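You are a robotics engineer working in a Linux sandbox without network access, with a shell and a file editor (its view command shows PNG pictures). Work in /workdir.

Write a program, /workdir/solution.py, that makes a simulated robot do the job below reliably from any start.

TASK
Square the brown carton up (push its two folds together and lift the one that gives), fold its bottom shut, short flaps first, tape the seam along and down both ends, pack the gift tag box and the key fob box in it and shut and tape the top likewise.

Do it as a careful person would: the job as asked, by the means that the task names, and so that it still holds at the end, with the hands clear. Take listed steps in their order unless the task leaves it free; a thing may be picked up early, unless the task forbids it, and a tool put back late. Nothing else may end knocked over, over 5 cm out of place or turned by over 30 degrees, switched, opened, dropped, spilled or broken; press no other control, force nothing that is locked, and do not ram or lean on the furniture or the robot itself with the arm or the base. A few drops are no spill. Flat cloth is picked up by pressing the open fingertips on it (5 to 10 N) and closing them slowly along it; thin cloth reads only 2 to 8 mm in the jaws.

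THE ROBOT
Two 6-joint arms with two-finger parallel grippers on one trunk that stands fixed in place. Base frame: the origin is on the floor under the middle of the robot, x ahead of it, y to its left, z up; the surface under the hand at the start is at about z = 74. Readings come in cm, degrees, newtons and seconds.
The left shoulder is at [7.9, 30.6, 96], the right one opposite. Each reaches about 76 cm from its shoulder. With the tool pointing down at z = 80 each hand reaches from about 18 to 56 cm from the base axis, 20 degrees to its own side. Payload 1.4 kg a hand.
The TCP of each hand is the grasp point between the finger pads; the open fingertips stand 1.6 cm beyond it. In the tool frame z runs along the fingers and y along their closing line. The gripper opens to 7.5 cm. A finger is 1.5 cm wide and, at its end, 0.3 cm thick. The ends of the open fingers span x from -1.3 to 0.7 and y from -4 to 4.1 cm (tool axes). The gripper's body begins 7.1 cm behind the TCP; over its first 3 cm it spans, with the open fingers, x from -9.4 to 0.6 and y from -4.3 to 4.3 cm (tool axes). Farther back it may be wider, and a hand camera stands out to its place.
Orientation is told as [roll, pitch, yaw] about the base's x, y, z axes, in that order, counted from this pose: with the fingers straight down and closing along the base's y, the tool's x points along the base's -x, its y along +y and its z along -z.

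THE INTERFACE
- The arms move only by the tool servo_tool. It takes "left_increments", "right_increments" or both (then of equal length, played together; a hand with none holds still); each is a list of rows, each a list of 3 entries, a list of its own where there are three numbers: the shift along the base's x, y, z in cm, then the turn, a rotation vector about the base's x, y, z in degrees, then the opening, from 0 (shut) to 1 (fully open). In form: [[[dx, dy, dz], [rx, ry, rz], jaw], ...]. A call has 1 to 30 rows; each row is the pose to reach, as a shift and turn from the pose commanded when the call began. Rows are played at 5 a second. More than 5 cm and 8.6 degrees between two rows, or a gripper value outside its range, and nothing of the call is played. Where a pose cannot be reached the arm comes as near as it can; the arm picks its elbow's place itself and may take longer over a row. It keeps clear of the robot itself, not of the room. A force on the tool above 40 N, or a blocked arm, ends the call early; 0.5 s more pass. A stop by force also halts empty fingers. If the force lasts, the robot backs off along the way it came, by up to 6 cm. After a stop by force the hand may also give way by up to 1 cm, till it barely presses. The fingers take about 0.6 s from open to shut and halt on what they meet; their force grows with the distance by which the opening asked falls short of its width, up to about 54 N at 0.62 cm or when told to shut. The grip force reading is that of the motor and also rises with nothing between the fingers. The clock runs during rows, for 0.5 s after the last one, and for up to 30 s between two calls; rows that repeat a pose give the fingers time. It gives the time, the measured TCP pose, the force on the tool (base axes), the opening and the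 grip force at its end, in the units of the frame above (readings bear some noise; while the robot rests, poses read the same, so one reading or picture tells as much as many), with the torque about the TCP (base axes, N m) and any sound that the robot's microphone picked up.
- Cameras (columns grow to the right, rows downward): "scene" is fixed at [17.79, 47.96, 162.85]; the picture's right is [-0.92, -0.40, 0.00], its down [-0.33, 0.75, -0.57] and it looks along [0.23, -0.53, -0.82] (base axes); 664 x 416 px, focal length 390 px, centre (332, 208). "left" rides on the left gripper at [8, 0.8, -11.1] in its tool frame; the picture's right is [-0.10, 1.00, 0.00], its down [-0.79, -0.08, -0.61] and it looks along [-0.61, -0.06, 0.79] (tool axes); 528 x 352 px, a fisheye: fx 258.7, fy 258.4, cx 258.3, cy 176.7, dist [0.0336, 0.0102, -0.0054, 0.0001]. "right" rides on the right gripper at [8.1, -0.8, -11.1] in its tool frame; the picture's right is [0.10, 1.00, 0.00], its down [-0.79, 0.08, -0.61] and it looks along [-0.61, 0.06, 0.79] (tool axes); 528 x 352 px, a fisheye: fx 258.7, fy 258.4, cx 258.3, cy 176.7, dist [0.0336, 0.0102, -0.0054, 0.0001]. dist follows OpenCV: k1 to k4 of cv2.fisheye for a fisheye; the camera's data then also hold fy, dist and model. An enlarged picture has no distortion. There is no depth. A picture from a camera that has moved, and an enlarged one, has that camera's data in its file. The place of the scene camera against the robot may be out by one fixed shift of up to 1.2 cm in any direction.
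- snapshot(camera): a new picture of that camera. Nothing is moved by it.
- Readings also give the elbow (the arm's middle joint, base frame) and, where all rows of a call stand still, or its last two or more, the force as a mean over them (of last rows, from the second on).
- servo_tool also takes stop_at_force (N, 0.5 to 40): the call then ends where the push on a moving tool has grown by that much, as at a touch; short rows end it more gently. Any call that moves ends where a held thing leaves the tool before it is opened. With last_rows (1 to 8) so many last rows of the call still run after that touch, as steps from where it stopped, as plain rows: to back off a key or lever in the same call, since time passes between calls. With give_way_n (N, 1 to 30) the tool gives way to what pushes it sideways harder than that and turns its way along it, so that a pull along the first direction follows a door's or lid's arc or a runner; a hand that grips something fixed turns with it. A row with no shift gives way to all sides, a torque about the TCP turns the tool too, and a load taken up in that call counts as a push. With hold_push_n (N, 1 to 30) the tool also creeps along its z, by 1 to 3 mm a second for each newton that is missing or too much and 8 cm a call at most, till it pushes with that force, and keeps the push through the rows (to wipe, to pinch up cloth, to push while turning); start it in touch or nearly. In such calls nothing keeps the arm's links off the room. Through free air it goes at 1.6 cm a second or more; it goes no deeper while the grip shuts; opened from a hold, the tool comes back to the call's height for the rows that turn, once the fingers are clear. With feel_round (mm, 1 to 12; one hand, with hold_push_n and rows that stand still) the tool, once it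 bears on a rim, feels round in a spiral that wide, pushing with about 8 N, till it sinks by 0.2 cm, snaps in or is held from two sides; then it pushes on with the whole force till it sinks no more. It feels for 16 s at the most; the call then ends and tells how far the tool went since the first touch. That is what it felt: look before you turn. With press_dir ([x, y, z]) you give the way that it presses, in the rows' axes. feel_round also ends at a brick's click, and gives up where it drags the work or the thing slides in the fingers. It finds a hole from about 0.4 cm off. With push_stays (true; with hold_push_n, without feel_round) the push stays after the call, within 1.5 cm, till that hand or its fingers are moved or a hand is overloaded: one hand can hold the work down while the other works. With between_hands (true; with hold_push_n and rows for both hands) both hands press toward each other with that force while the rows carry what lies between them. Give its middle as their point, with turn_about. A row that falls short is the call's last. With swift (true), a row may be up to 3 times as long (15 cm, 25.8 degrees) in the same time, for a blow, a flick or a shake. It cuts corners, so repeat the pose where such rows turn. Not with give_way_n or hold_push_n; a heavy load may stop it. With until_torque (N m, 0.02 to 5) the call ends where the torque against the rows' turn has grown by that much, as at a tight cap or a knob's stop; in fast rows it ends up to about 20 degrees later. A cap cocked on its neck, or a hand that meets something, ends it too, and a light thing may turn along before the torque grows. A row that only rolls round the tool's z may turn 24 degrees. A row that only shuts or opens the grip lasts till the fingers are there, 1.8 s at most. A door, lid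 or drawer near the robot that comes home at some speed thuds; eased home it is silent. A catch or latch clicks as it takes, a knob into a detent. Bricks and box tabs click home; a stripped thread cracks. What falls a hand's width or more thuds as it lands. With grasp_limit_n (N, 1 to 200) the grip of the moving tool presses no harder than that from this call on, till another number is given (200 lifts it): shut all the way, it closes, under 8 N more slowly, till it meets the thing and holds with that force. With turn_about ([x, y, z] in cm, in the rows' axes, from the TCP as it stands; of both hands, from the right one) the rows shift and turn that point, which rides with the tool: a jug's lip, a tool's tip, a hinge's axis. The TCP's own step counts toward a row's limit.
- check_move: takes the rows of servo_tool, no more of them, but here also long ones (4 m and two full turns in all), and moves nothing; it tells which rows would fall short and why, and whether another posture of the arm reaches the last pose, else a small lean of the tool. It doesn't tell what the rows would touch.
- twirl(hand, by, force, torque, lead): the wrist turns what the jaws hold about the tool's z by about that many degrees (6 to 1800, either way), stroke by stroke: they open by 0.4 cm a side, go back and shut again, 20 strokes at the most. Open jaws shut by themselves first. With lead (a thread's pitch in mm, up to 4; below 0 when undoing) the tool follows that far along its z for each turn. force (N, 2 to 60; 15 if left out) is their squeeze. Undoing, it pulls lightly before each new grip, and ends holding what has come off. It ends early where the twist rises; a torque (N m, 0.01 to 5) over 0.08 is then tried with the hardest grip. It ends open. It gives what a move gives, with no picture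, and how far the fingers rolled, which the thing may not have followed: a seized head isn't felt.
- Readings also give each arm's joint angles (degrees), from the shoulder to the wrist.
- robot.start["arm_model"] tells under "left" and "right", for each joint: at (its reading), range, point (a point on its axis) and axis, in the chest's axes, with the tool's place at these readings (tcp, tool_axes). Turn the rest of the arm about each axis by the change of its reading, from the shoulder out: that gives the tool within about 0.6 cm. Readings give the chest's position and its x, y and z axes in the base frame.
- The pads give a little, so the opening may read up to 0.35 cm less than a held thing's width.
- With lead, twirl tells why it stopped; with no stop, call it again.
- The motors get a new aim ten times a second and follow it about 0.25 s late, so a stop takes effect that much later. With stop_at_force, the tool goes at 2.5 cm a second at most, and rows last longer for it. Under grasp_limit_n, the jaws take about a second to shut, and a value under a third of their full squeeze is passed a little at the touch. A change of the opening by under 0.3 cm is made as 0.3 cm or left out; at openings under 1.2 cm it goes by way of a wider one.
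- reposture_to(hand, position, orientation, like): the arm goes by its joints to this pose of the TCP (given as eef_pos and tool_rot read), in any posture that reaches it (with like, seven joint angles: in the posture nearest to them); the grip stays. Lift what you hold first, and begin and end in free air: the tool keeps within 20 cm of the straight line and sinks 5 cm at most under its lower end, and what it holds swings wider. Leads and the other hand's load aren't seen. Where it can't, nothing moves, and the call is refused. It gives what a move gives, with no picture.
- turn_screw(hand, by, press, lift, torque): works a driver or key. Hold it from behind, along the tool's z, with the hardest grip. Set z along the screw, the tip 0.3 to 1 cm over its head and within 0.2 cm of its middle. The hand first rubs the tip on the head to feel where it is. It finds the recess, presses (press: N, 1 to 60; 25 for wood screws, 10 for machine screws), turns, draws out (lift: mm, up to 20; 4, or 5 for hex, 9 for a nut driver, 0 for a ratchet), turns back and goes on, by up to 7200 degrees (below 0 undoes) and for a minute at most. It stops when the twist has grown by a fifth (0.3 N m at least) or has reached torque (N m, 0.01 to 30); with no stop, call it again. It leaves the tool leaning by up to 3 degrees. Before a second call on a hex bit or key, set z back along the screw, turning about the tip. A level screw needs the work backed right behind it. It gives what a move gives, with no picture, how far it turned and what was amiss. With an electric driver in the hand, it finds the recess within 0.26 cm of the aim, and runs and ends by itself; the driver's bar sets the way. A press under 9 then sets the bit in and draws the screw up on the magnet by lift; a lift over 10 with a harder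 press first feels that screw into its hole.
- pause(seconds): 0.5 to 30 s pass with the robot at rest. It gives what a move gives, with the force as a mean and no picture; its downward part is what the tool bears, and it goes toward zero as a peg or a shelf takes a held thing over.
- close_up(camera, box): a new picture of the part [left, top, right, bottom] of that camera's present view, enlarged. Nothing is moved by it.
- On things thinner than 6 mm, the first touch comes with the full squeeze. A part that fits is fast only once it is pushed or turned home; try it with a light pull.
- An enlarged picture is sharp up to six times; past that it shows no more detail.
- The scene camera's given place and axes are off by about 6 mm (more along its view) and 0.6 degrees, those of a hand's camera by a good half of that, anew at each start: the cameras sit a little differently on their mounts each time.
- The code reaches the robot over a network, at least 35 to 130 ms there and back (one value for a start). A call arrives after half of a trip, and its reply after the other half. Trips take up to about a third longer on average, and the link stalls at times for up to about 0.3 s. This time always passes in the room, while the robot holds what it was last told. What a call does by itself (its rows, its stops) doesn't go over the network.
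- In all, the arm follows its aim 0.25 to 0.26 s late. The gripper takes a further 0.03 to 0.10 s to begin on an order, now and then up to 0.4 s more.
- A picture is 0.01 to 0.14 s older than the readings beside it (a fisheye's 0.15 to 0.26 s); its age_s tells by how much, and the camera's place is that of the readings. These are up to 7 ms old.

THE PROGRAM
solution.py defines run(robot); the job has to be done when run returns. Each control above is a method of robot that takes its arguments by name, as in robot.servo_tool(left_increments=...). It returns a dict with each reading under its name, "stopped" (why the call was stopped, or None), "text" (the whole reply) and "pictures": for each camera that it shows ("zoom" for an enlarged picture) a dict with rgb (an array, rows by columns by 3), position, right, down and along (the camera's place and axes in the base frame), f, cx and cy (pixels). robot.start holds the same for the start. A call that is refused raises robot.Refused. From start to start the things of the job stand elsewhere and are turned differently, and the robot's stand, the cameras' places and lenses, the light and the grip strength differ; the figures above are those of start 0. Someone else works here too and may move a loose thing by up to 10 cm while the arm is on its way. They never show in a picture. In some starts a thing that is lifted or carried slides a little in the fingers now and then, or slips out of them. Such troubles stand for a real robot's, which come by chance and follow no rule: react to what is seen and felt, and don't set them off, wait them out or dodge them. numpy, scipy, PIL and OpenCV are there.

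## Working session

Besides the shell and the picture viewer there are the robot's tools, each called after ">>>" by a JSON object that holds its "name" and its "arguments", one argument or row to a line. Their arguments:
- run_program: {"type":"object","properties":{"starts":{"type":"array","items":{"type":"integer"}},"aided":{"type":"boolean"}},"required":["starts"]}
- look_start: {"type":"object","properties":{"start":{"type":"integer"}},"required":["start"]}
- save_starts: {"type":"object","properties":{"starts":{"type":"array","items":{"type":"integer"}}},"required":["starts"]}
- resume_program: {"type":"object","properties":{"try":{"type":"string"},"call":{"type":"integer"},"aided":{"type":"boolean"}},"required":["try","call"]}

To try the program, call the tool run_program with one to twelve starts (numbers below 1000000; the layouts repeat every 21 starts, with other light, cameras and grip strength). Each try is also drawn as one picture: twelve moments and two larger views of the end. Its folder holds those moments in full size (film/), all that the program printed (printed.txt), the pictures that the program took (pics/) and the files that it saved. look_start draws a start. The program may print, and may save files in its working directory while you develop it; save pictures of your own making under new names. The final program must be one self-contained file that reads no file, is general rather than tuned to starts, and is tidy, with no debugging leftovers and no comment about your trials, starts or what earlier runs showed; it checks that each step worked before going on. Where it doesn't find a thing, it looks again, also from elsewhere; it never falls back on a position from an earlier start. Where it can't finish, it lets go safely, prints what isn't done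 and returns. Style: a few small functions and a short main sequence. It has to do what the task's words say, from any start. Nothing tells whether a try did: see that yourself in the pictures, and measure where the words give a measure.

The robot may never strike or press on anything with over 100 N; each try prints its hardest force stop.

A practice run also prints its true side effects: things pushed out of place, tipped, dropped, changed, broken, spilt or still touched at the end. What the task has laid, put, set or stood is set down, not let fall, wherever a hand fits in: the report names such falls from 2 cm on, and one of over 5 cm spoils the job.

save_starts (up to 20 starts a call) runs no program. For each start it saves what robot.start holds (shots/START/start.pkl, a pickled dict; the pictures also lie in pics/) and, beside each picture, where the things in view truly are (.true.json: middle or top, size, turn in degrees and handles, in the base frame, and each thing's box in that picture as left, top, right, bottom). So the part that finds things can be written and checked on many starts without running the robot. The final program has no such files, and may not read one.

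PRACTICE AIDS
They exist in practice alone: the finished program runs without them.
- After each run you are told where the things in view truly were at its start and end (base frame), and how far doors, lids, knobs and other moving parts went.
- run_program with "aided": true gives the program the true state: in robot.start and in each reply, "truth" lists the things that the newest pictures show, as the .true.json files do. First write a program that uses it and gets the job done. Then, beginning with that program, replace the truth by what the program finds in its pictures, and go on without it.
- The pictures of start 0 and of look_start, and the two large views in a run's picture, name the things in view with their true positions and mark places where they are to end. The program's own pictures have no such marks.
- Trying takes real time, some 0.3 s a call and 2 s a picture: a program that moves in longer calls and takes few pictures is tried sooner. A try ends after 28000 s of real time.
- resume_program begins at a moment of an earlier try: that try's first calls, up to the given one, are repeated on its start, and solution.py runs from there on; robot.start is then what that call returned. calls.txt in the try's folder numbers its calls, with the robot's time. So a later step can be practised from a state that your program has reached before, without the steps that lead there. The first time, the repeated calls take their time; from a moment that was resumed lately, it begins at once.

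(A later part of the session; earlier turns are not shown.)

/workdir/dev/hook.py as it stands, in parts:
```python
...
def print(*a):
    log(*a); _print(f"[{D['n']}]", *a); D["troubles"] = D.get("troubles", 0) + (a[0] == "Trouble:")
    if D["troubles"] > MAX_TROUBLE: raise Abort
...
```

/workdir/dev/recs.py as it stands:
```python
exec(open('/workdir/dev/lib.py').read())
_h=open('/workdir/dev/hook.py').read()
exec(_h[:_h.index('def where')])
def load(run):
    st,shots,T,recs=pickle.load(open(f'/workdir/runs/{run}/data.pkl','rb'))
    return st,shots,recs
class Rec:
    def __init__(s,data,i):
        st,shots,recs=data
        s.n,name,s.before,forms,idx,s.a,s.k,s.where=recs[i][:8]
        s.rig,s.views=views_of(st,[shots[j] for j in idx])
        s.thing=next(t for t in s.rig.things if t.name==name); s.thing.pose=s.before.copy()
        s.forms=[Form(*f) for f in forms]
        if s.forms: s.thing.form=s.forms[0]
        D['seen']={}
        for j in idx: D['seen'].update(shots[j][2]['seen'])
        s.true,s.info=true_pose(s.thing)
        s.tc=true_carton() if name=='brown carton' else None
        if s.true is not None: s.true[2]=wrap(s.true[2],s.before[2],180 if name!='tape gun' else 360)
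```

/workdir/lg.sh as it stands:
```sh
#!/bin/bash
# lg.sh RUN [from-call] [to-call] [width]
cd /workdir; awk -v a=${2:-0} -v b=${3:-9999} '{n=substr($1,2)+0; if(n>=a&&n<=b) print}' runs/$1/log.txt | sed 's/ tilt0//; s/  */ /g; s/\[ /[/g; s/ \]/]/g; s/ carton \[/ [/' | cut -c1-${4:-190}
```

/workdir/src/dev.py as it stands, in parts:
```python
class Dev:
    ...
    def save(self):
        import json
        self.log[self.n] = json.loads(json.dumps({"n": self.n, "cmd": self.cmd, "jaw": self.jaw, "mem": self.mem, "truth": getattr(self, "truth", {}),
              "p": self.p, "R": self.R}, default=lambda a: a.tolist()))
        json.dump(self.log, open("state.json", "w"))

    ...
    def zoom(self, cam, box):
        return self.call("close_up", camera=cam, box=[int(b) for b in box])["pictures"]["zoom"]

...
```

```bash
cd /workdir; diff <(sed -n '/^def run_tape/,/^def shows/p' runs/111_start25/solution.py) <(sed -n '/^def run_tape/,/^def shows/p' runs/125_start38/solution.py)
```

```text
5,8c5,8
<     rig.right.travel(rolling(rig.gun, rig.right.grasp, C, -WALL - 2.5, -4.8, 87))
<     farther = roll(rig, (-WALL - .4, -4.8, 87), (-WALL, -4.8, 87, inward), (-WALL, 0, 87, inward))
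<     top = roll(rig, (-WALL, .5, 87, inward / 3), (-WALL, 1.5, 87), (-11.4, 2, 87), (-10, 1.7, 87), (-9.9, TOP, 87, down))
<     check(C.of(held_frame(rig.right)(*ROLLER))[2] > .6, "the roller hasn't come over the far edge")
---
>     farther = roll(rig, (-WALL - .4, -4.4, 87), (-WALL, -4.4, 87, inward)) + roll(rig, (-WALL, 0, 87, inward))
>     check(farther, "the tape doesn't take")
>     top = roll(rig, (-WALL, .5, 87, inward / 3), (-WALL, 1.5, 87), (-11.4, 2, 87), (-10.4, 1.7, 87), (-10.3, TOP, 87, down))
>     check(C.of(held_frame(rig.right)(*ROLLER))[2] > .5, "the roller hasn't come over the far edge")
12c12
<     top += roll(rig, (-3, TOP, 76, down), (4, TOP, 50, down), (9.6, TOP, 44, down))
---
>     top += roll(rig, (-3, TOP, 76, down), (4, TOP, 50, down), (10.2, TOP, 44, down))
15,17c15,17
<     roll(rig, (9.8, TOP, 44), (11.8, 1.7, 44), (WALL + .6, .8, 44), (WALL + .8, -.4, 44), (WALL + .5, -1.5, 44))
<     nearer = roll(rig, (WALL, -1.5, 44, outward), (WALL, -5.7, 44, outward))
<     roll(rig, (WALL, -5.3, 44), (WALL + 2.5, -5.5, 44), step=.8)
---
>     roll(rig, (10.3, TOP, 44), (11.8, 1.7, 44), (WALL + .6, .8, 44), (WALL + .8, -.4, 44), (WALL + .5, -1.1, 44))
>     nearer = roll(rig, (WALL, -1.1, 44, outward)) + roll(rig, (WALL, -5.2, 44, outward))
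>     roll(rig, (WALL, -4.8, 44), (WALL + 2.5, -5, 44), step=.8)
24,285c24
< def is_shut(carton):
<     return min(carton.form.far, carton.form.near) > 75
< 
< 
< def tape_shut(rig):
<     """Shuts the long flaps and tapes them."""
<     carton, taped = rig.carton, False
<     forms = [carton.form._replace(far=90, near=90), carton.form]
<     for _ in tries("tape the seam", lambda: is_shut(carton) and taped):
<         if not is_shut(carton):
<             place_carton(rig, TAPING, 2, 6)
<         with careful(rig):
<             shut_flaps(rig)
<             grasp = taping_grasp(rig)
<             take(rig.right, rig.gun, grasp)
<             rig.right.move(holding(rig.gun, grasp, Frame(rig.gun.pose, 5)))
<             taped = run_tape(rig)
<             rig.right.travel(holding(rig.gun, grasp, Frame(GUN_REST, 4)))
<             put_down(rig.right, GUN_REST)
<         find(rig.gun, [rig.right])
<         find(carton, rig.arms, forms)
<         relocate(rig, rig.gun, [rig.right], [GUN_REST], tolerance=4)
< 
< 
< def lower_in(rig, box, grasp, v, way):
<     """Lifts the held box over the flaps and sets it in the carton; the way has (u, height, lean, pitch)."""
<     def at(u, height, lean, pitch):
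<         frame = Frame((*C(u, v, 0)[:2], C.azimuth - 90), height)
<         frame.axes = rot(C.V, lean) @ rot(C.U, -pitch) @ frame.axes
<         return frame
<     left, C = rig.left, Frame(rig.carton.pose)
<     frames = [Frame(box.pose, 3), at(20, 12, 0, 6), at(19, 22, 0, 14), at(*way[0])]
<     left.move(*(holding(box, grasp, frame) for frame in frames), step=2)
<     left.move(*(holding(box, grasp, at(*stage)) for stage in way[1:]), grasping(grasp, at(*way[-1])), step=.8)
<     check(abs(left.gap() - box.width) < .6, f"the {box.name} has slipped")
<     check(length(left.pose()[0] - grasping(grasp, at(*way[-1])).p) < 1.6, f"the {box.name} doesn't go in")
<     left.held = None
<     rig.things.remove(box)
<     left.grip((box.width + .8) / OPENING)
<     left.move(*(grasping(grasp, at(*stage)) for stage in way[-2::-1]), step=1.5)
< 
< 
< def pack(rig, box, off_centre, tilt, v, way):
<     grasp = Z * (box.height + .1) - X * off_centre, aim(0, tilt)
<     for _ in tries(f"pack the {box.name}", lambda: box not in rig.things, 3):
<         find(box, [rig.left])
<         relocate(rig, box, [rig.left], [STAGING], tolerance=3)
<         place_carton(rig, MIDDLE, 2, 5)
<         box.pose[2] = wrap(box.pose[2], 0, 180)
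<         with careful(rig):
<             take(rig.left, box, grasp)
<             lower_in(rig, box, grasp, v, way)
<         find(rig.carton, rig.arms)
< 
< 
< # ---------------------------------------------------------------- the job
< 
< def find_things(rig):
<     """Finds everything roughly from above, calibrates on the flat carton, then finds the rest exactly."""
<     things, views = rig.things, [arm.look() for arm in rig.arms]
<     rig.things = [Thing("working place", None, Shape([block((30, -75, 0), (70, 35, 8))]), NONE)]
<     for arm in rig.arms:
<         arm.travel(arm.home)
<         views.append(arm.look())
<     for thing, spans in ((rig.carton, (12, 24, 42)), (rig.tags, (20, 25, 90)), (rig.fobs, (20, 25, 90))):
<         thing.pose = next(rough_poses(thing, thing.form, views, spans))
<     check(any(calibrate(rig, 3) > .6 for _ in range(3)), "the carton isn't to be seen")
<     find(rig.gun, [rig.right], spans=(16, 18, 42))
<     rig.gun.home = rig.gun.pose
<     for box in (rig.tags, rig.fobs):
<         find(box, [rig.left], spans=(11, 11, 90))
<     rig.things = things
< 
< 
< def set_boxes_aside(rig):
<     """Puts each box in its waiting place; one that is in the other's way goes to a stopover first."""
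<     def is_aside(box):
<         return near(box.pose, places[box], 2, 10)
<     stopovers = [(x, y, azimuth) for x in (50, 44, 56) for y in (12, 6, 18) for azimuth in (0, 30, -30)]
<     places = {rig.fobs: vec(60.5, 21.5, -12), rig.tags: vec(61, 12.5, -12)}
<     for _ in tries("set the boxes aside", lambda: all(map(is_aside, places))):
<         rig.travel({arm: arm.home for arm in rig.arms})
<         box, other = sorted(places, key=lambda box: (is_aside(box), -room_for(rig, box, places[box])))
<         if room_for(rig, box, places[box]) > .8 and plan_shift(rig, box, rig.arms, [places[box], *stopovers]):
<             relocate(rig, box, rig.arms, [places[box]], stopovers)
<         else:
<             relocate(rig, other, rig.arms, [STAGING], stopovers)
< 
< 
< def make_room(rig):
<     """Sets the boxes and the gun aside and lays the carton in the middle, where both arms calibrate on it."""
<     set_boxes_aside(rig)
<     lay_out(rig, 5, 90)
<     check(any(calibrate(rig, 6) > .7 for _ in range(2)), "the arms can't be calibrated")
<     find(rig.gun, [rig.right])
<     relocate(rig, rig.gun, [rig.right], [GUN_REST])
< 
< 
< def shut_bottom(rig):
<     turn_to(rig, Form("standing", 87.4), 90)
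<     fold_flaps(rig, packed=False)
< 
< 
< def pack_boxes(rig):
<     turn_to(rig, rig.carton.form._replace(stance="on end"), 180)
<     turn_to(rig, Form("standing", 92.6, below=90), 180)
<     pack(rig, rig.tags, 3.2, 4, 0, [(-1.5, 22, 15, 10), (-3.5, 13, 10, 3), (-5.5, 7, 12, 0), (-7, 1.3, 12, 0)])
<     pack(rig, rig.fobs, 2.8, 0, .6, [(1.5, 22, 15, 10), (.8, 13, 10, 4), (.2, 7, 8, 2), (-.2, .9, 7, 0)])
< 
< 
< def shut_top(rig):
<     fold_flaps(rig, packed=True)
< 
< 
< def tidy_up(rig):
<     relocate(rig, rig.gun, [rig.right], [rig.gun.home])
<     for arm in rig.arms:
<         arm.travel(arm.home)
< 
< 
< STEPS = [("finding the things", find_things), ("making room", make_room), ("squaring the carton up", square_up),
<          ("folding the bottom shut", shut_bottom), ("taping the bottom", tape_shut), ("packing the boxes", pack_boxes),
<          ("folding the top shut", shut_top), ("taping the top", tape_shut)]
< 
< 
< def run(robot):
<     rig, left_to_do = Rig(robot), list(STEPS)
<     with careful(rig):
<         while left_to_do:
<             left_to_do[0][1](rig)
<             left_to_do.pop(0)
<     with careful(rig):
<         tidy_up(rig)
<     print("Not done: " + ", ".join(name for name, _ in left_to_do) if left_to_do else "Done.")
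< 
< 
< # ================= dev hook
< import sys, pickle, zlib
< np.set_printoptions(precision=1, suppress=True, linewidth=200)
< D = dict(n=0, seen={}, shots=[], states={}, last={}, theta=2, recs=[], rig=None, t=0, fit=None)
< NAMES = {"F": "brown carton", "R": "brown carton right wall", "B": "brown carton back wall", "L": "brown carton left wall"}
< for _s, _n in (("F", "front"), ("R", "right"), ("B", "back"), ("L", "left")):
<     NAMES[_s + "BF"], NAMES[_s + "TF"] = f"brown carton {_n} bottom flap", f"brown carton {_n} top flap"
< def panels(theta, flaps):
<     u, w, n = np.eye(3); s = u * cos(theta) + n * sin(theta); L = -11 * u + n * CARD / 2; out = []
<     for name, a, e, ln, hh, inward in (("F", L, u, 22, 5.05, n), ("R", L + 22 * u, s, 15, 4.7, np.cross(s, w)), ("B", L + 15 * s, u, 22, 5.05, -n), ("L", L, s, 15, 4.7, -np.cross(s, w))):
<         mid = a + e * ln / 2 - inward * CARD / 2; out.append((name, mid))
<         for end, sg in (("B", -1), ("T", 1)):
<             f = flaps.get(name + end + "F", 0); out.append((name + end + "F", mid + sg * w * hh + (sg * w * cos(f) + inward * sin(f)) * 3.8))
<     return out
< def true_carton(S=None):
<     S = S or D["seen"]; now = lambda k: S[NAMES[k]]["now"]
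<     th = [now(k) if k != "B" else 180 - now(k) for k in "LRB" if NAMES[k] in S]
<     theta = D["theta"] = th[0] if th else D["theta"]
<     flaps = {k: now(k) for k in NAMES if len(k) == 3 and NAMES[k] in S}
<     B = panels(theta, flaps); mid = np.mean([b[1] for b in B if len(b[0]) == 1], 0)
<     M = np.array([b[1] - mid for b in B if NAMES[b[0]] in S]); P = np.array([S[NAMES[b[0]]]["centre"] for b in B if NAMES[b[0]] in S])
<     if len(P) < 3: return None
<     A = Rotation.align_vectors(P - P.mean(0), M - M.mean(0))[0].as_matrix()
<     return P.mean(0) - A @ M.mean(0), A, theta, flaps
< def true_pose(thing):
<     S = D["seen"]
<     if thing.colour == "brown":
<         t = true_carton()
<         if t is None: return None, ""
<         c, A, th, fl = t; up = np.abs(A[2]).argmax()
<         return vec(*c[:2], bearing(A[:, 1 if up == 0 else 0])), f"z{c[2]:.1f} tilt{np.degrees(np.arccos(min(1,abs(A[2, up])))):.0f} th{th:.0f} " + " ".join(f"{k[:2]}{v:.0f}" for k, v in fl.items() if abs(v) > 3)
<     t = S.get({"tape gun": "blue tape gun"}.get(thing.name, thing.name))
<     if t is None: return None, ""
<     return (vec(*t["handles"][0][:2], t["yaw"]), "") if thing.colour == "blue" else (vec(*t["centre"][:2], t["yaw"] + 90), f"z{t['centre'][2]:.1f}")
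< def where(k=2):
<     f, N = sys._getframe(1), []
<     while f:
<         if f.f_code.co_name[0] not in "<_" and f.f_code.co_name != "print" and f.f_code.co_name not in ("call", "play", "move", "both", "roll", "run", "go", "where", "log", "recognise", "tell"): N.append(f.f_code.co_name)
<         if f.f_code.co_name == "run": break
<         f = f.f_back
<     return "<".join(N[:k])
< LOG, _print, MAX_TROUBLE = open("log.txt", "w"), print, 7
< def log(*a): _print(f"[{D['n']} {D['t']:.0f}s]", *a, file=LOG, flush=True)
< def print(*a):
<     log(*a); _print(f"[{D['n']}]", *a); D["troubles"] = D.get("troubles", 0) + (a[0] == "Trouble:")
<     if D["troubles"] > MAX_TROUBLE: raise Abort
< class Abort(BaseException): pass
< def tell(thing, tag=""):
<     p, info = true_pose(thing)
<     if p is None: return log(tag, thing.name, thing.pose, "no truth")
<     e = thing.pose - p; e[2] = wrap(e[2], period=180)
<     log(tag, thing.name.split()[1], thing.pose, "err", e, info)
< def state(rig):
<     return dict(arms=[(a.errors, a.order, a.give, a.jaw, a.mount, a.held and a.held.name, a.grasp) for a in rig.arms], casts=[list(a.casts) for a in rig.arms], n=D["n"], extra={k: v for k, v in vars(rig).items() if isinstance(v, (int, float, np.ndarray, bool))},
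<                 things={t.name: (t.pose.copy(), tuple(t.form) if isinstance(t.form, Form) else None, t in rig.things, getattr(t, "home", None)) for t in (rig.carton, rig.tags, rig.fobs, rig.gun)})
< def restore(rig, S):
<     T = {t.name: t for t in rig.things}; D["n"] = S["n"]; vars(rig).update(S.get("extra", {}))
<     for a, s in zip(rig.arms, S["arms"]): a.errors, a.order, a.give, a.jaw, a.mount, held, a.grasp = s; a.held = T.get(held)
<     for a, c in zip(rig.arms, S.get("casts", ())): a.casts = c
<     for name, (pose, form, there, home) in S["things"].items():
<         t = T[name]; t.pose = pose; t.home = home
<         if form: t.form = Form(*form)
<         if not there: rig.things.remove(t)
< class _Robot:
<     def __init__(s, r): s.r, s.start, s.Refused = r, r.start, r.Refused
<     def __getattr__(s, name):
<         def _f(**k):
<             rig = D["rig"]
<             if rig: D["states"][D["n"]] = pickle.dumps(state(rig))
<             D["n"] += 1
<             try: r = getattr(s.r, name)(**k)
<             except s.Refused as e: log("REFUSED", where(), e); raise
<             D["t"] = r.get("t", D["t"])
<             if r.get("truth"): D["seen"] = {t["name"]: t for t in r["truth"]}
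<             if r.get("stopped"): log("STOP", where(), r["stopped"])
<             for l in r["text"].splitlines():
<                 if l.startswith("heard:") or "out of reach" in l: log(where(), l[:150])
<             if rig:
<                 for t in (rig.tags, rig.fobs, rig.gun):
<                     p = true_pose(t)[0]
<                     if p is not None:
<                         if t.name in D["last"] and length(p[:2] - D["last"][t.name][:2]) > 1.5 and t not in (rig.left.held, rig.right.held): log("MOVED", t.name, D["last"][t.name], p, where())
<                         D["last"][t.name] = p
<             if name == "snapshot" and k["camera"] != "scene":
<                 D["shots"].append((k["camera"], r["pictures"][k["camera"]], {**{a: b for a, b in rig.reading.items() if a not in ("pictures", "truth")}, "errors": (rig.left.errors.copy(), rig.right.errors.copy()), "seen": D["seen"], "n": D["n"]}))
<             return r
<         return _f
< _look, _recognise, _best_fit, _calibrate, _run, _move = Arm.look, recognise, best_fit, calibrate, run, Rig.move
< def look(arm):
<     v = _look(arm); v.index = len(D["shots"]) - 1; return v
< Arm.look = look
< def best_fit(*a):
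<     f = _best_fit(*a); D["fit"].append(f); return f
< def recognise(thing, views, forms=(), *a, **k):
<     D["fit"] = []; before = thing.pose.copy(); D["recs"].append((D["n"], thing.name, before, [tuple(f) for f in forms or [thing.form] if isinstance(f, Form)], [v.index for v in views], a, k, where()))
<     ok = _recognise(thing, views, forms, *a, **k); f = max(D["fit"], key=worth)
<     tell(thing, f"{'' if ok else 'NOT FOUND '}{where()} #{len(D['recs']) - 1} {f.count}/{f.share:.2f} d{length((thing.pose - before)[:2]):.1f} " + (f.form[0][:2] + ",".join(f"{x:.0f}" for x in f.form[1:5]) if isinstance(f.form, Form) and f.form != FLAT else ""))
<     return ok
< def calibrate(rig, count):
<     s = _calibrate(rig, count); tell(rig.carton, f"calib {s:.2f} L{rig.left.errors[:9]} R{rig.right.errors[:9]}"); return s
< def move(rig, ways, *a, **k):
<     _move(rig, ways, *a, **k); w = where(1)
<     if w == "run_tape" and rig.right in ways:
<         C, a = seam(rig.carton), rig.right; p, R = a.pose(); G = R @ a.grasp[1].T; r = held_frame(a)(*ROLLER)
<         log("  roller", C.of(r), "push", a.push(r, [(p + G @ (rig.gun.balance - a.grasp[0]), -Z * rig.gun.weight)]) @ C.axes, "axis", np.degrees(G[:, 2] @ C.axes)[::2], "slope %.0f" % np.degrees(np.arctan2(-G[2, 0], -G[:, 0] @ C.U)), "slack %.0f" % a.slack(ways[a]), true_pose(rig.carton)[0], true_pose(rig.carton)[1][:14])
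<     elif any(x in w for x in VERBOSE):
<         t = true_pose(rig.carton)
<         log(" ", w, *[f"{arm.name[0]} miss{arm.pose()[0] - g[-1].p}" for arm, g in ways.items()], t[0], t[1])
< Rig.move = move
< VERBOSE = ("slide", "push_folds", "tumble", "centre", "short", "crease", "drag", "shut_flaps", "run_tape", "lower_in")
< RESUME, ONLY = None, None
< class _Rig(Rig):
<     def __init__(s, robot):
<         if RESUME and not robot.start.get("pictures", {}).keys() >= {"left", "right"}:
<             robot.start = {**robot.start, "pictures": {h: dict(position=NONE, right=X, down=Y, along=Z) for h in ("left", "right")}}
<         super().__init__(robot); D["rig"] = s
<         if RESUME: restore(s, pickle.loads(RESUME))
< Rig = _Rig
< def run(robot):
<     r = _Robot(robot); D["seen"] = {t["name"]: t for t in robot.start.get("truth", [])}
<     if ONLY: STEPS[:] = ONLY
<     STEPS[:] = [(n, (lambda rig, n=n, f=f: (log("=====", n), f(rig)))) for n, f in STEPS]
<     try: _run(r)
<     except Abort: pass
<     finally:
<         pickle.dump((robot.start, D["shots"], D["seen"], D["recs"]), open("data.pkl", "wb")); pickle.dump(D["states"], open("states.pkl", "wb"))
---
> def shows_tape(view, carton):
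```

```bash
cd /workdir; grep -E "roller|heard|run_tape" runs/111_start22/log.txt | sed 's/  */ /g; s/\[ /[/g' | cut -c1-110 | head -70
```

```text
[273 480s] roller [-10.5 0.5 -0.4] push [4.9 -0.7 -0.3] axis [-0.1 0.8] slope 91 slack 25 [40.7 -5. -25. ] z87
[275 487s] roller [-10.7 2. -1.8] push [1.4 -0.2 -0.6] axis [2.5 4.4] slope 88 slack 28 [40.7 -5. -24.9] z87.0
[275 487s] Trouble: the roller hasn't come over the far edge
[319 570s] run_tape<tape_shut heard: rip, rip
[319 570s] roller [-11.6 0.2 -0.3] push [5.4 -0.4 -0.3] axis [0.6 0.5] slope 89 slack 23 [44.4 -2. -17.9] z86.
[321 577s] roller [-9.8 0.1 1.1] push [0.1 0.3 -5.8] axis [0.3 0.4] slope 87 slack 28 [44.5 -2. -17.9] z86.6 t
[322 579s] run_tape<tape_shut heard: rip
[322 579s] roller [-8.3 0.2 1.1] push [0.5 -0. -5.8] axis [0.8 0.3] slope 86 slack 34 [44.5 -2. -17.9] z86.6 t
[323 584s] run_tape l miss[0. -0. -0.1] [44.5 -2. -17.9] z86.6 tilt0 th87 FB90 RB95 BB90 BT3 LB95
[325 593s] run_tape<tape_shut heard: rip, rip
[327 601s] run_tape<tape_shut heard: snap
[327 601s] roller [9.5 0.4 1.1] push [0.1 -0.2 -6.3] axis [0.4 0.9] slope 44 slack 37 [44.4 -2.1 -18. ] z86.6 
[329 608s] run_tape l miss[-0.4 0. -0.4] [44.4 -2.1 -18. ] z86.6 tilt0 th87 FB90 RB95 BB90 LB95
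[330 614s] roller [12.9 0.1 -1.3] push [-0.6 -0.9 -0.7] axis [0.1 -0. ] slope 44 slack 34 [44.4 -2.1 -18. ] z8
[331 618s] roller [11.9 -0.1 -5. ] push [-6.6 -0.1 -0.7] axis [0.6 -0.7] slope 43 slack 26 [44.4 -2.1 -17.9] z
[332 621s] roller [14.8 0. -5.6] push [1.3 1.4 1.3] axis [-0.3 0.4] slope 44 slack 27 [44.4 -2.1 -17.9] z86.6 
[333 624s] run_tape l miss[-0.1 0.1 -0.4] [44.4 -2.2 -17.9] z86.6 tilt0 th87 FB90 RB95 BB90 LB95
[335 631s] roller [20.5 -0.1 4. ] push [0. 0.9 0.6] axis [0.1 -0.5] slope 75 slack 37 [44.4 -2.2 -17.9] z86.6 
[363 692s] run_tape<tape_shut heard: rip, rip
[363 692s] roller [-11.4 0.2 -0.3] push [5.3 -0.2 -0.1] axis [0.1 0.5] slope 89 slack 22 [44.7 -1.5 -18.3] z86
[364 699s] run_tape<tape_shut heard: rip
[365 700s] roller [-10.1 0. 1.3] push [0.2 0.2 -6. ] axis [0.1 0.1] slope 87 slack 24 [44.7 -1.5 -18.3] z86.6 
[366 701s] roller [-8.7 0. 1.3] push [0.6 0.1 -5.8] axis [0.9 0. ] slope 86 slack 33 [44.7 -1.5 -18.3] z86.6 t
[367 706s] run_tape l miss[0.1 0.1 -0. ] [44.7 -1.5 -18.4] z86.6 tilt0 th88 FB90 BB90 BT4 LB95
[369 715s] run_tape<tape_shut heard: rip, rip, rip, rip
[370 722s] run_tape<tape_shut heard: rip, rip, rip, rip
[371 724s] run_tape<tape_shut heard: rip
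[371 724s] roller [9.5 0.2 1.2] push [-0.1 -0.2 -6.5] axis [0.7 0.2] slope 44 slack 36 [44.6 -1.6 -18.4] z86.6
[373 730s] run_tape l miss[-0.4 0.1 -0.4] [44.6 -1.7 -18.4] z86.6 tilt0 th88 FB90 BB90 LB95
[374 737s] roller [13. -0.1 -1.2] push [-0.9 -1.2 -1.1] axis [0. -0.2] slope 44 slack 33 [44.6 -1.6 -18.4] z86
[375 741s] run_tape<tape_shut heard: rip, rip
[375 741s] roller [12.1 -0.3 -4.8] push [-8. -1.3 -1.6] axis [0.6 -1.2] slope 44 slack 26 [44.6 -1.7 -18.5] z8
[376 744s] roller [15.1 0. -5.5] push [-1.1 -1.3 -1.2] axis [0. -0.1] slope 44 slack 26 [44.6 -1.7 -18.4] z86.
[377 747s] run_tape l miss[-0.1 0. -0.1] [44.6 -1.7 -18.4] z86.6 tilt0 th88 FB90 BB90 LB95
[379 754s] run_tape<tape_shut heard: snap
[379 754s] roller [20.5 -0.2 4.2] push [-0. 0.5 0.2] axis [-0.2 -0.7] slope 75 slack 36 [44.6 -1.7 -18.4] z86.
[409 816s] run_tape<tape_shut heard: rip, rip
[409 816s] roller [-11.5 0.4 -0.6] push [5.3 -0.5 0.2] axis [0.1 0.8] slope 89 slack 23 [44.9 -1.1 -18.9] z86.
[410 822s] run_tape<tape_shut heard: rip
[411 823s] roller [-9.9 0.2 1.2] push [0.2 -0.7 -5.9] axis [0. 0.6] slope 87 slack 27 [44.9 -1.1 -18.9] z86.6 
[412 825s] roller [-8.5 0.1 1.2] push [0.5 -0.4 -6.1] axis [0.6 0.1] slope 86 slack 33 [44.9 -1.1 -18.9] z86.6
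[413 830s] run_tape l miss[0.1 -0. 0. ] [44.9 -1.1 -18.9] z86.6 tilt0 th88 FB90 BB90 BT3 LB95
[415 839s] run_tape<tape_shut heard: rip, rip, rip, rip
[416 846s] run_tape<tape_shut heard: rip, rip, rip, rip
[417 848s] run_tape<tape_shut heard: rip
[417 848s] roller [9.5 0.3 1.2] push [-0.6 -1. -7. ] axis [0.7 0.6] slope 44 slack 35 [44.9 -1.2 -18.7] z86.6 
[419 854s] run_tape l miss[-0.4 0.2 -0.4] [44.9 -1.2 -18.7] z86.6 tilt0 th88 FB90 BB90 LB95
[420 861s] roller [12.9 -0.1 -1.2] push [-0.5 -0.8 -0.7] axis [0.1 -0.2] slope 44 slack 32 [44.9 -1.2 -18.8] z
[421 865s] run_tape<tape_shut heard: rip, rip
[421 865s] roller [12. -0.3 -4.8] push [-7.5 -0.8 -1.2] axis [0.7 -1.1] slope 43 slack 25 [44.9 -1.2 -18.7] z8
[422 867s] roller [15. -0.1 -5.5] push [0.2 0.4 0.2] axis [0. -0.1] slope 44 slack 26 [44.9 -1.2 -18.7] z86.6 
[423 871s] run_tape l miss[0.1 0.1 0.1] [44.9 -1.2 -18.6] z86.6 tilt0 th88 FB90 BB90 LB95
[425 877s] run_tape<tape_shut heard: snap
[425 877s] roller [20.4 -0.1 4.2] push [-0.1 0. -0.2] axis [-0.1 -0.4] slope 75 slack 35 [44.9 -1.2 -18.6] z86
[628 1257s] run_tape<tape_shut heard: rip, rip, rip
[628 1257s] roller [-11.7 -0. -0.6] push [5.6 1.4 1.1] axis [-0.3 0. ] slope 88 slack 29 [44.6 -2.6 159. ] z79
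[629 1264s] run_tape<tape_shut heard: rip
[630 1264s] roller [-9.9 0.3 1.2] push [0.1 -0.3 -6.2] axis [0.2 0.6] slope 87 slack 33 [44.6 -2.6 159. ] z79.
[631 1266s] run_tape<tape_shut heard: rip
[631 1266s] roller [-8.7 0.2 1.2] push [0.7 -0.2 -5.7] axis [0.7 0.4] slope 85 slack 41 [44.6 -2.6 159. ] z79.
[632 1272s] run_tape l miss[0. 0. -0.] [44.6 -2.6 159. ] z79.2 tilt0 th89 FB90 FT90 RT96 BB90 BT90 LB90 LT90
[634 1280s] run_tape<tape_shut heard: rip, rip, rip
[635 1287s] run_tape<tape_shut heard: rip, rip, rip, rip
[636 1289s] run_tape<tape_shut heard: rip
[636 1289s] roller [9.5 0.4 1.2] push [-0.6 -0.6 -6.7] axis [0.7 0.2] slope 44 slack 32 [44.6 -2.6 159. ] z79.
[638 1296s] run_tape l miss[-0.4 0.1 -0.4] [44.6 -2.6 159.1] z79.2 tilt0 th89 FB90 FT90 RT96 BB90 BT90 LB90 LT
[639 1302s] roller [12.8 -0. -1.2] push [-0. -0.1 -0.3] axis [0.1 -0.3] slope 44 slack 31 [44.6 -2.6 159.1] z7
[640 1306s] run_tape<tape_shut heard: rip, rip, snap, rip
[640 1306s] roller [11.9 0.3 -5.2] push [-7. -0.8 -0.7] axis [0.4 0.4] slope 43 slack 26 [44.6 -2.6 159.1] z79
[641 1309s] roller [14.8 0.1 -5.5] push [0.7 0.9 0.9] axis [-0.2 0. ] slope 44 slack 27 [44.7 -2.6 159.1] z79.
```

```bash
cd /workdir; python3 - <<'P'
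import pickle
s,shots,seen,recs=pickle.load(open('runs/125_start40/data.pkl','rb'))
names=set()
for c,p,r in shots:
    names|=set(r['seen'])
print(names)
print(seen.get('blue tape gun'))
P
for r in runs/1[0-2]*; do [ -f $r/log.txt ] && grep -E "heard" $r/log.txt | grep run_tape | sed 's/run_tape<tape_shut heard: //; s/ [0-9]*s\]//; s/rip/r/g; s/snap/S/g; s/, //g; s/\[//' | tr '\n' ';' | sed "s|^|$(basename $r) |" | cut -c1-330 && echo; done | grep -v '^$' | tail -42
```

```text
{'gift tag box', 'brown carton back top flap', 'pink cloth', 'brown carton left wall', 'brown carton back wall', 'brown carton front top flap', 'brown carton left top flap', 'key fob box', 'brown carton right wall', 'blue tape gun', 'yellow t-shirt', 'brown carton', 'brown carton front bottom flap', 'brown carton right bottom flap', 'leaflet', 'brown carton right top flap', 'brown carton left bottom flap', 'brown carton inside', 'brown carton back bottom flap'}
None
103_start27 255 travel<run_tape heard: thud;
106_start27 297 rr;298 r;299 r;302 rrrr;303 rrr;304 r;308 rr;312 S;
107_start24 274 rr;275 r;277 r;280 rrrr;281 rrrr;282 r;285 r;286 rr;290 S;493 rr;494 r;496 r;499 rrrr;500 rrrr;501 r;505 rrSr;509 S;
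107_start62 323 rr;324 r;326 r;356 rr;357 r;359 r;389 rr;390 r;392 r;395 rrr;396 rrrr;397 r;401 rr;405 S;
111_start21 296 rr;297 rr;299 r;302 rrrr;303 rrrr;304 r;308 rr;312 S;
111_start22 319 rr;322 r;325 rr;327 S;363 rr;364 r;369 rrrr;370 rrrr;371 r;375 rr;379 S;409 rr;410 r;415 rrrr;416 rrrr;417 r;421 rr;425 S;628 rrr;629 r;631 r;634 rrr;635 rrrr;636 r;640 rrSr;644 S;
111_start23 317 rrr;319 r;322 rrrr;323 rrr;324 r;327 r;328 rr;332 S;550 rr;551 r;553 r;556 rrrr;557 rrrr;558 r;562 rrSr;566 S;
111_start25 302 rr;303 r;305 r;308 rrr;309 rrrrr;310 r;314 rr;318 S;521 rr;522 r;524 r;527 rrrr;528 rrrr;529 r;533 rrSr;537 S;
117_start25 270 r;271 rr;272 rr;274 r;277 rrrr;278 rrrr;279 rr;283 r;284 r;291 S;
118_start26 365 r;366 rr;367 r;371 rrrr;372 rrrr;373 r;377 r;378 r;382 S;585 r;586 rr;587 r;592 rrr;593 rrrr;594 r;598 r;599 r;603 S;
118_start28 259 r;260 r;261 r;262 r;265 rrr;266 rrrrr;267 r;271 r;272 r;276 S;
118_start30 270 r;271 r;272 r;273 r;276 rrr;277 rrrr;278 r;282 r;283 r;287 S;490 r;491 r;492 rr;494 r;497 rrrr;498 rrrr;499 r;503 r;504 r;508 S;
118_start32 290 r;291 rr;292 r;293 r;296 rrrr;297 rrr;298 r;302 r;303 r;307 S;
122_start32 618 run_tape<probe heard: r;619 run_tape<probe heard: r;620 run_tape<probe heard: r;622 run_tape<probe heard: r;625 run_tape<probe heard: rrrr;626 run_tape<probe heard: rrr;627 run_tape<probe heard: rr;631 run_tape<probe heard: r;632 run_tape<probe heard: r;633 run_tape<probe heard: Sr;636 run_tape<probe heard: S;687
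124_start32 658 run_tape<run_tape heard: r;659 run_tape<run_tape heard: r;660 run_tape<run_tape heard: rr;662 run_tape<run_tape heard: r;665 run_tape<run_tape heard: rrrr;666 run_tape<run_tape heard: rrrr;667 run_tape<run_tape heard: rr;671 run_tape<run_tape heard: r;672 run_tape<run_tape heard: r;676 run_tape<run_tape heard: S;
125_start33 323 r;324 r;325 r;326 r;329 rrr;330 rrrr;331 rr;335 r;336 r;340 S;
125_start35 304 r;305 rr;307 r;310 rrrr;311 rrr;312 r;316 r;317 r;321 S;583 r;584 r;585 rr;587 r;590 rrrr;591 rrr;592 r;596 r;597 r;601 S;
125_start36 305 r;306 r;307 r;308 r;311 rrrr;312 rrrr;313 r;317 r;318 r;322 S;530 r;531 rr;532 rr;534 r;537 rrrr;538 rrrr;539 r;543 r;544 r;548 S;
125_start38 330 r;331 rr;332 r;336 rrrr;337 rrrr;338 rr;342 r;343 S;344 r;347 S;380 r;381 r;382 r;383 r;386 rrr;387 rrrr;388 rr;392 rS;394 r;397 S;446 rr;
125_start39 284 r;285 r;286 r;287 r;290 rrrr;291 rrr;292 r;296 r;297 r;301 S;580 r;581 rr;582 rr;584 r;587 rrrr;588 rrrr;589 r;593 r;594 r;598 S;
125_start40 285 r;286 r;287 r;288 r;291 rrrr;292 rrr;293 rr;297 r;298 r;299 r;302 S;510 r;511 rr;512 r;514 r;517 rrrr;518 rrrr;519 r;523 r;524 r;528 S;
```

```bash
cd /workdir; ls runs/125_start40/film; sed -n 517,535p runs/125_start40/calls.txt | cut -c1-150; cat dev/shots.py; ./lg.sh 125_start40 505 600 150 | grep -v roller
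```

```text
00_0s.png
01_35s.png
02_73s.png
03_114s.png
04_168s.png
05_242s.png
06_349s.png
07_494s.png
08_681s.png
09_796s.png
10_934s.png
11_1062s.png
517 965.3 s servo_tool
518 971.9 s servo_tool
519 973.8 s servo_tool
520 975.8 s servo_tool
521 980.3 s servo_tool
522 986.2 s servo_tool
523 988.6 s servo_tool
524 991.0 s servo_tool
525 993.4 s servo_tool
526 997.1 s servo_tool
527 1000.1 s servo_tool
528 1003.7 s servo_tool
529 1009.1 s servo_tool
530 1014.1 s servo_tool
531 1015.8 s servo_tool
532 1017.2 s servo_tool
533 1018.6 s servo_tool
534 1019.7 s pause
535 1019.7 s snapshot
"""shots.py RUN:call,call ... -> tmp/m.png of the raw pictures at those calls (turned upright)"""
exec(open('/workdir/dev/recs.py').read())
ims=[]; A=[a for a in sys.argv[1:] if ':' in a]; O=[a for a in sys.argv[1:] if ':' not in a]
for a in A:
    run,c=a.split(':'); shots=load(run)[1]; lo,hi=(map(int,c.split('-'))) if '-' in c else (0,0)
    for h,p,r in shots:
        if (lo<=r['n']<=hi) if hi else str(r['n']) in c.split(','):
            im=np.ascontiguousarray(np.uint8(p['rgb'])[::-1,::-1]); cv2.putText(im,f"{run[-2:]} {r['n']} {h}",(40,24),0,.7,(255,255,0),2); ims.append(im)
sheet(ims,int(O[0]) if O else 3,float(O[1]) if len(O)>1 else 1.2)
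[509 935s] seat 0.98 (array([9.2, 1.1, 2.3]), array([-0.1, -0.5, 2.2]))
[510 940s] run_tape<tape_shut heard: rip
[511 942s] run_tape<tape_shut heard: rip, rip
[512 949s] run_tape<tape_shut heard: rip
[514 952s] run_tape<tape_shut heard: rip
[515 957s] run_tape l miss[0.1 -0. -0.1] [45.2 -1.9 160.8] z79.2 th89 FB90 FT90 RT95 BB90 BT90 LB90 LT90
[517 965s] run_tape<tape_shut heard: rip, rip, rip, rip
[518 972s] run_tape<tape_shut heard: rip, rip, rip, rip
[519 974s] run_tape<tape_shut heard: rip
[521 980s] run_tape l miss[-0.4 0.4 -0.2] [45.2 -1.9 160.8] z79.2 th89 FB90 FT90 RT95 BB90 BT90 LB90 LT90
[523 989s] run_tape<tape_shut heard: rip
[524 991s] run_tape<tape_shut heard: rip
[526 997s] run_tape l miss[-0.2 0.1 -0.5] [45.2 -1.9 160.8] z79.2 th89 FB90 FT90 RT95 BB90 BT90 LB90 LT90
[528 1004s] run_tape<tape_shut heard: snap
[535 1020s] find<tape_shut #57 92/0.96 d0.1 gun [46.6 -46.6 -99.9] err [-0.3 -0.8 0.1] 
[541 1027s] find<tape_shut #58 355/0.86 d0.2 st91,89,90,97 [45.1 -2.1 160.] err [-0. -0.2 -0.8] z79.2 th89 FB90 FT90 RT95 BB90 BT90 LB90 LT90
[546 1038s] confirm<take #59 82/0.95 d0.4 gun [46.5 -46.3 -100.] err [-0.4 -0.5 -0.] 
[555 1056s] relocate<tidy_up #60 86/0.96 d0.2 gun [49.6 -65.5 19.1] err [-0.5 -0.9 0.1] 
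[557 1062s] Done.
```

```bash
cd /workdir; python3 dev/shots.py 125_start40:536-542 2 1.6; ls runs/125_start40/ runs/125_start40/pics | head -20
```

```text
runs/125_start40/:
calls.txt
data.pkl
film
film.png
log.txt
pics
printed.txt
solution.py
states.pkl

runs/125_start40/pics:
000_left.json
000_left.png
000_right.json
000_right.png
000_scene.json
000_scene.png
002_left.json
002_left.png
```

View /workdir/tmp/m.png

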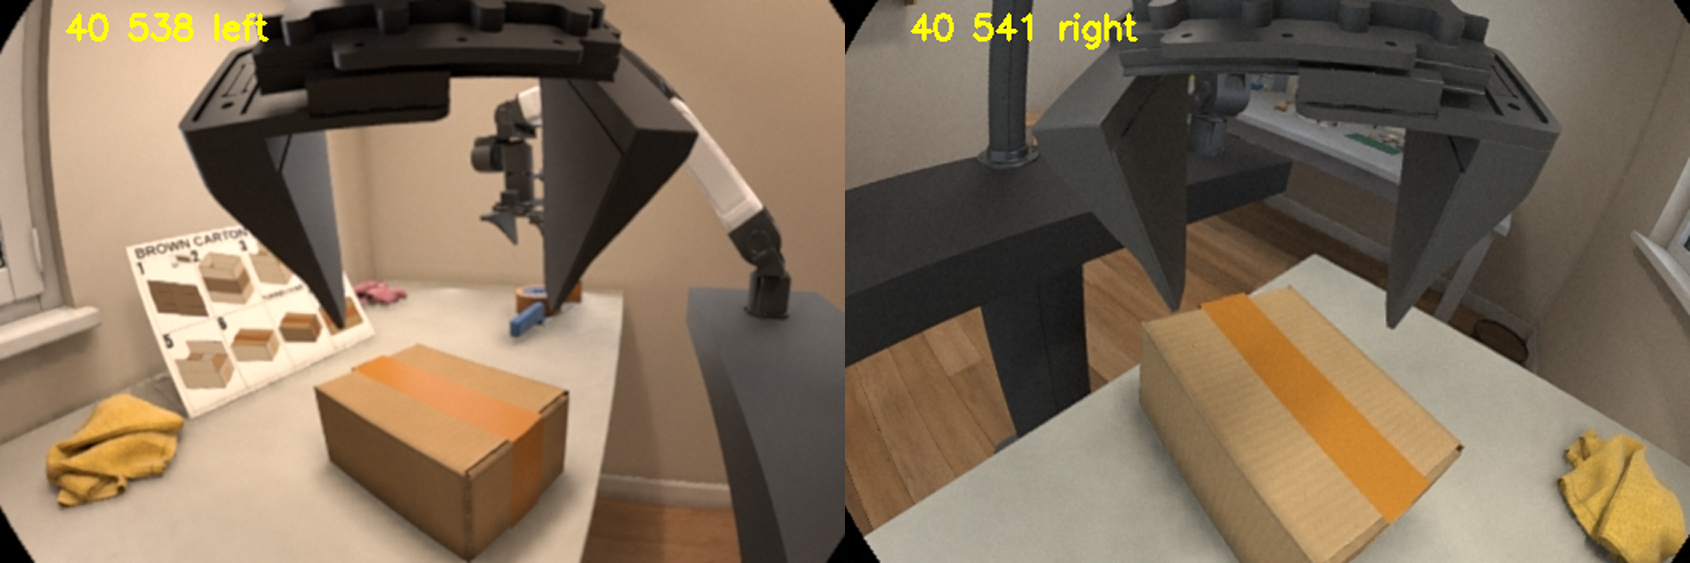

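```bash
cd /workdir; ls runs/*/pics/*zoom*.png 2>/dev/null | head -20
```

```text
runs/003_start1/pics/001_zoom.png
runs/003_start1/pics/002_zoom.png
runs/003_start1/pics/003_zoom.png
runs/003_start1/pics/004_zoom.png
runs/003_start1/pics/005_zoom.png
runs/003_start1/pics/006_zoom.png
runs/003_start1/pics/007_zoom.png
runs/004_start1/pics/003_zoom.png
runs/004_start1/pics/007_zoom.png
runs/004_start1/pics/008_zoom.png
runs/004_start1/pics/009_zoom.png
runs/004_start1/pics/012_zoom.png
runs/004_start1/pics/013_zoom.png
runs/004_start1/pics/017_zoom.png
runs/004_start1/pics/018_zoom.png
runs/005_start6/pics/001_zoom.png
runs/005_start6/pics/002_zoom.png
runs/005_start6/pics/003_zoom.png
runs/006_start16/pics/022_zoom.png
runs/007_start16/pics/025_zoom.png
```

```bash
cd /workdir; python3 - <<'P'
from PIL import Image
import glob
fs=sorted(glob.glob('runs/003_start1/pics/*zoom.png'))+sorted(glob.glob('runs/005_start6/pics/*zoom.png'))[:2]
W=Image.new('RGB',(1500,1000))
for i,f in enumerate(fs):
    im=Image.open(f); im.thumbnail((500,333)); W.paste(im,(i%3*500,i//3*333))
W.save('tmp/m.png')
P
```

```text
(no output)
```

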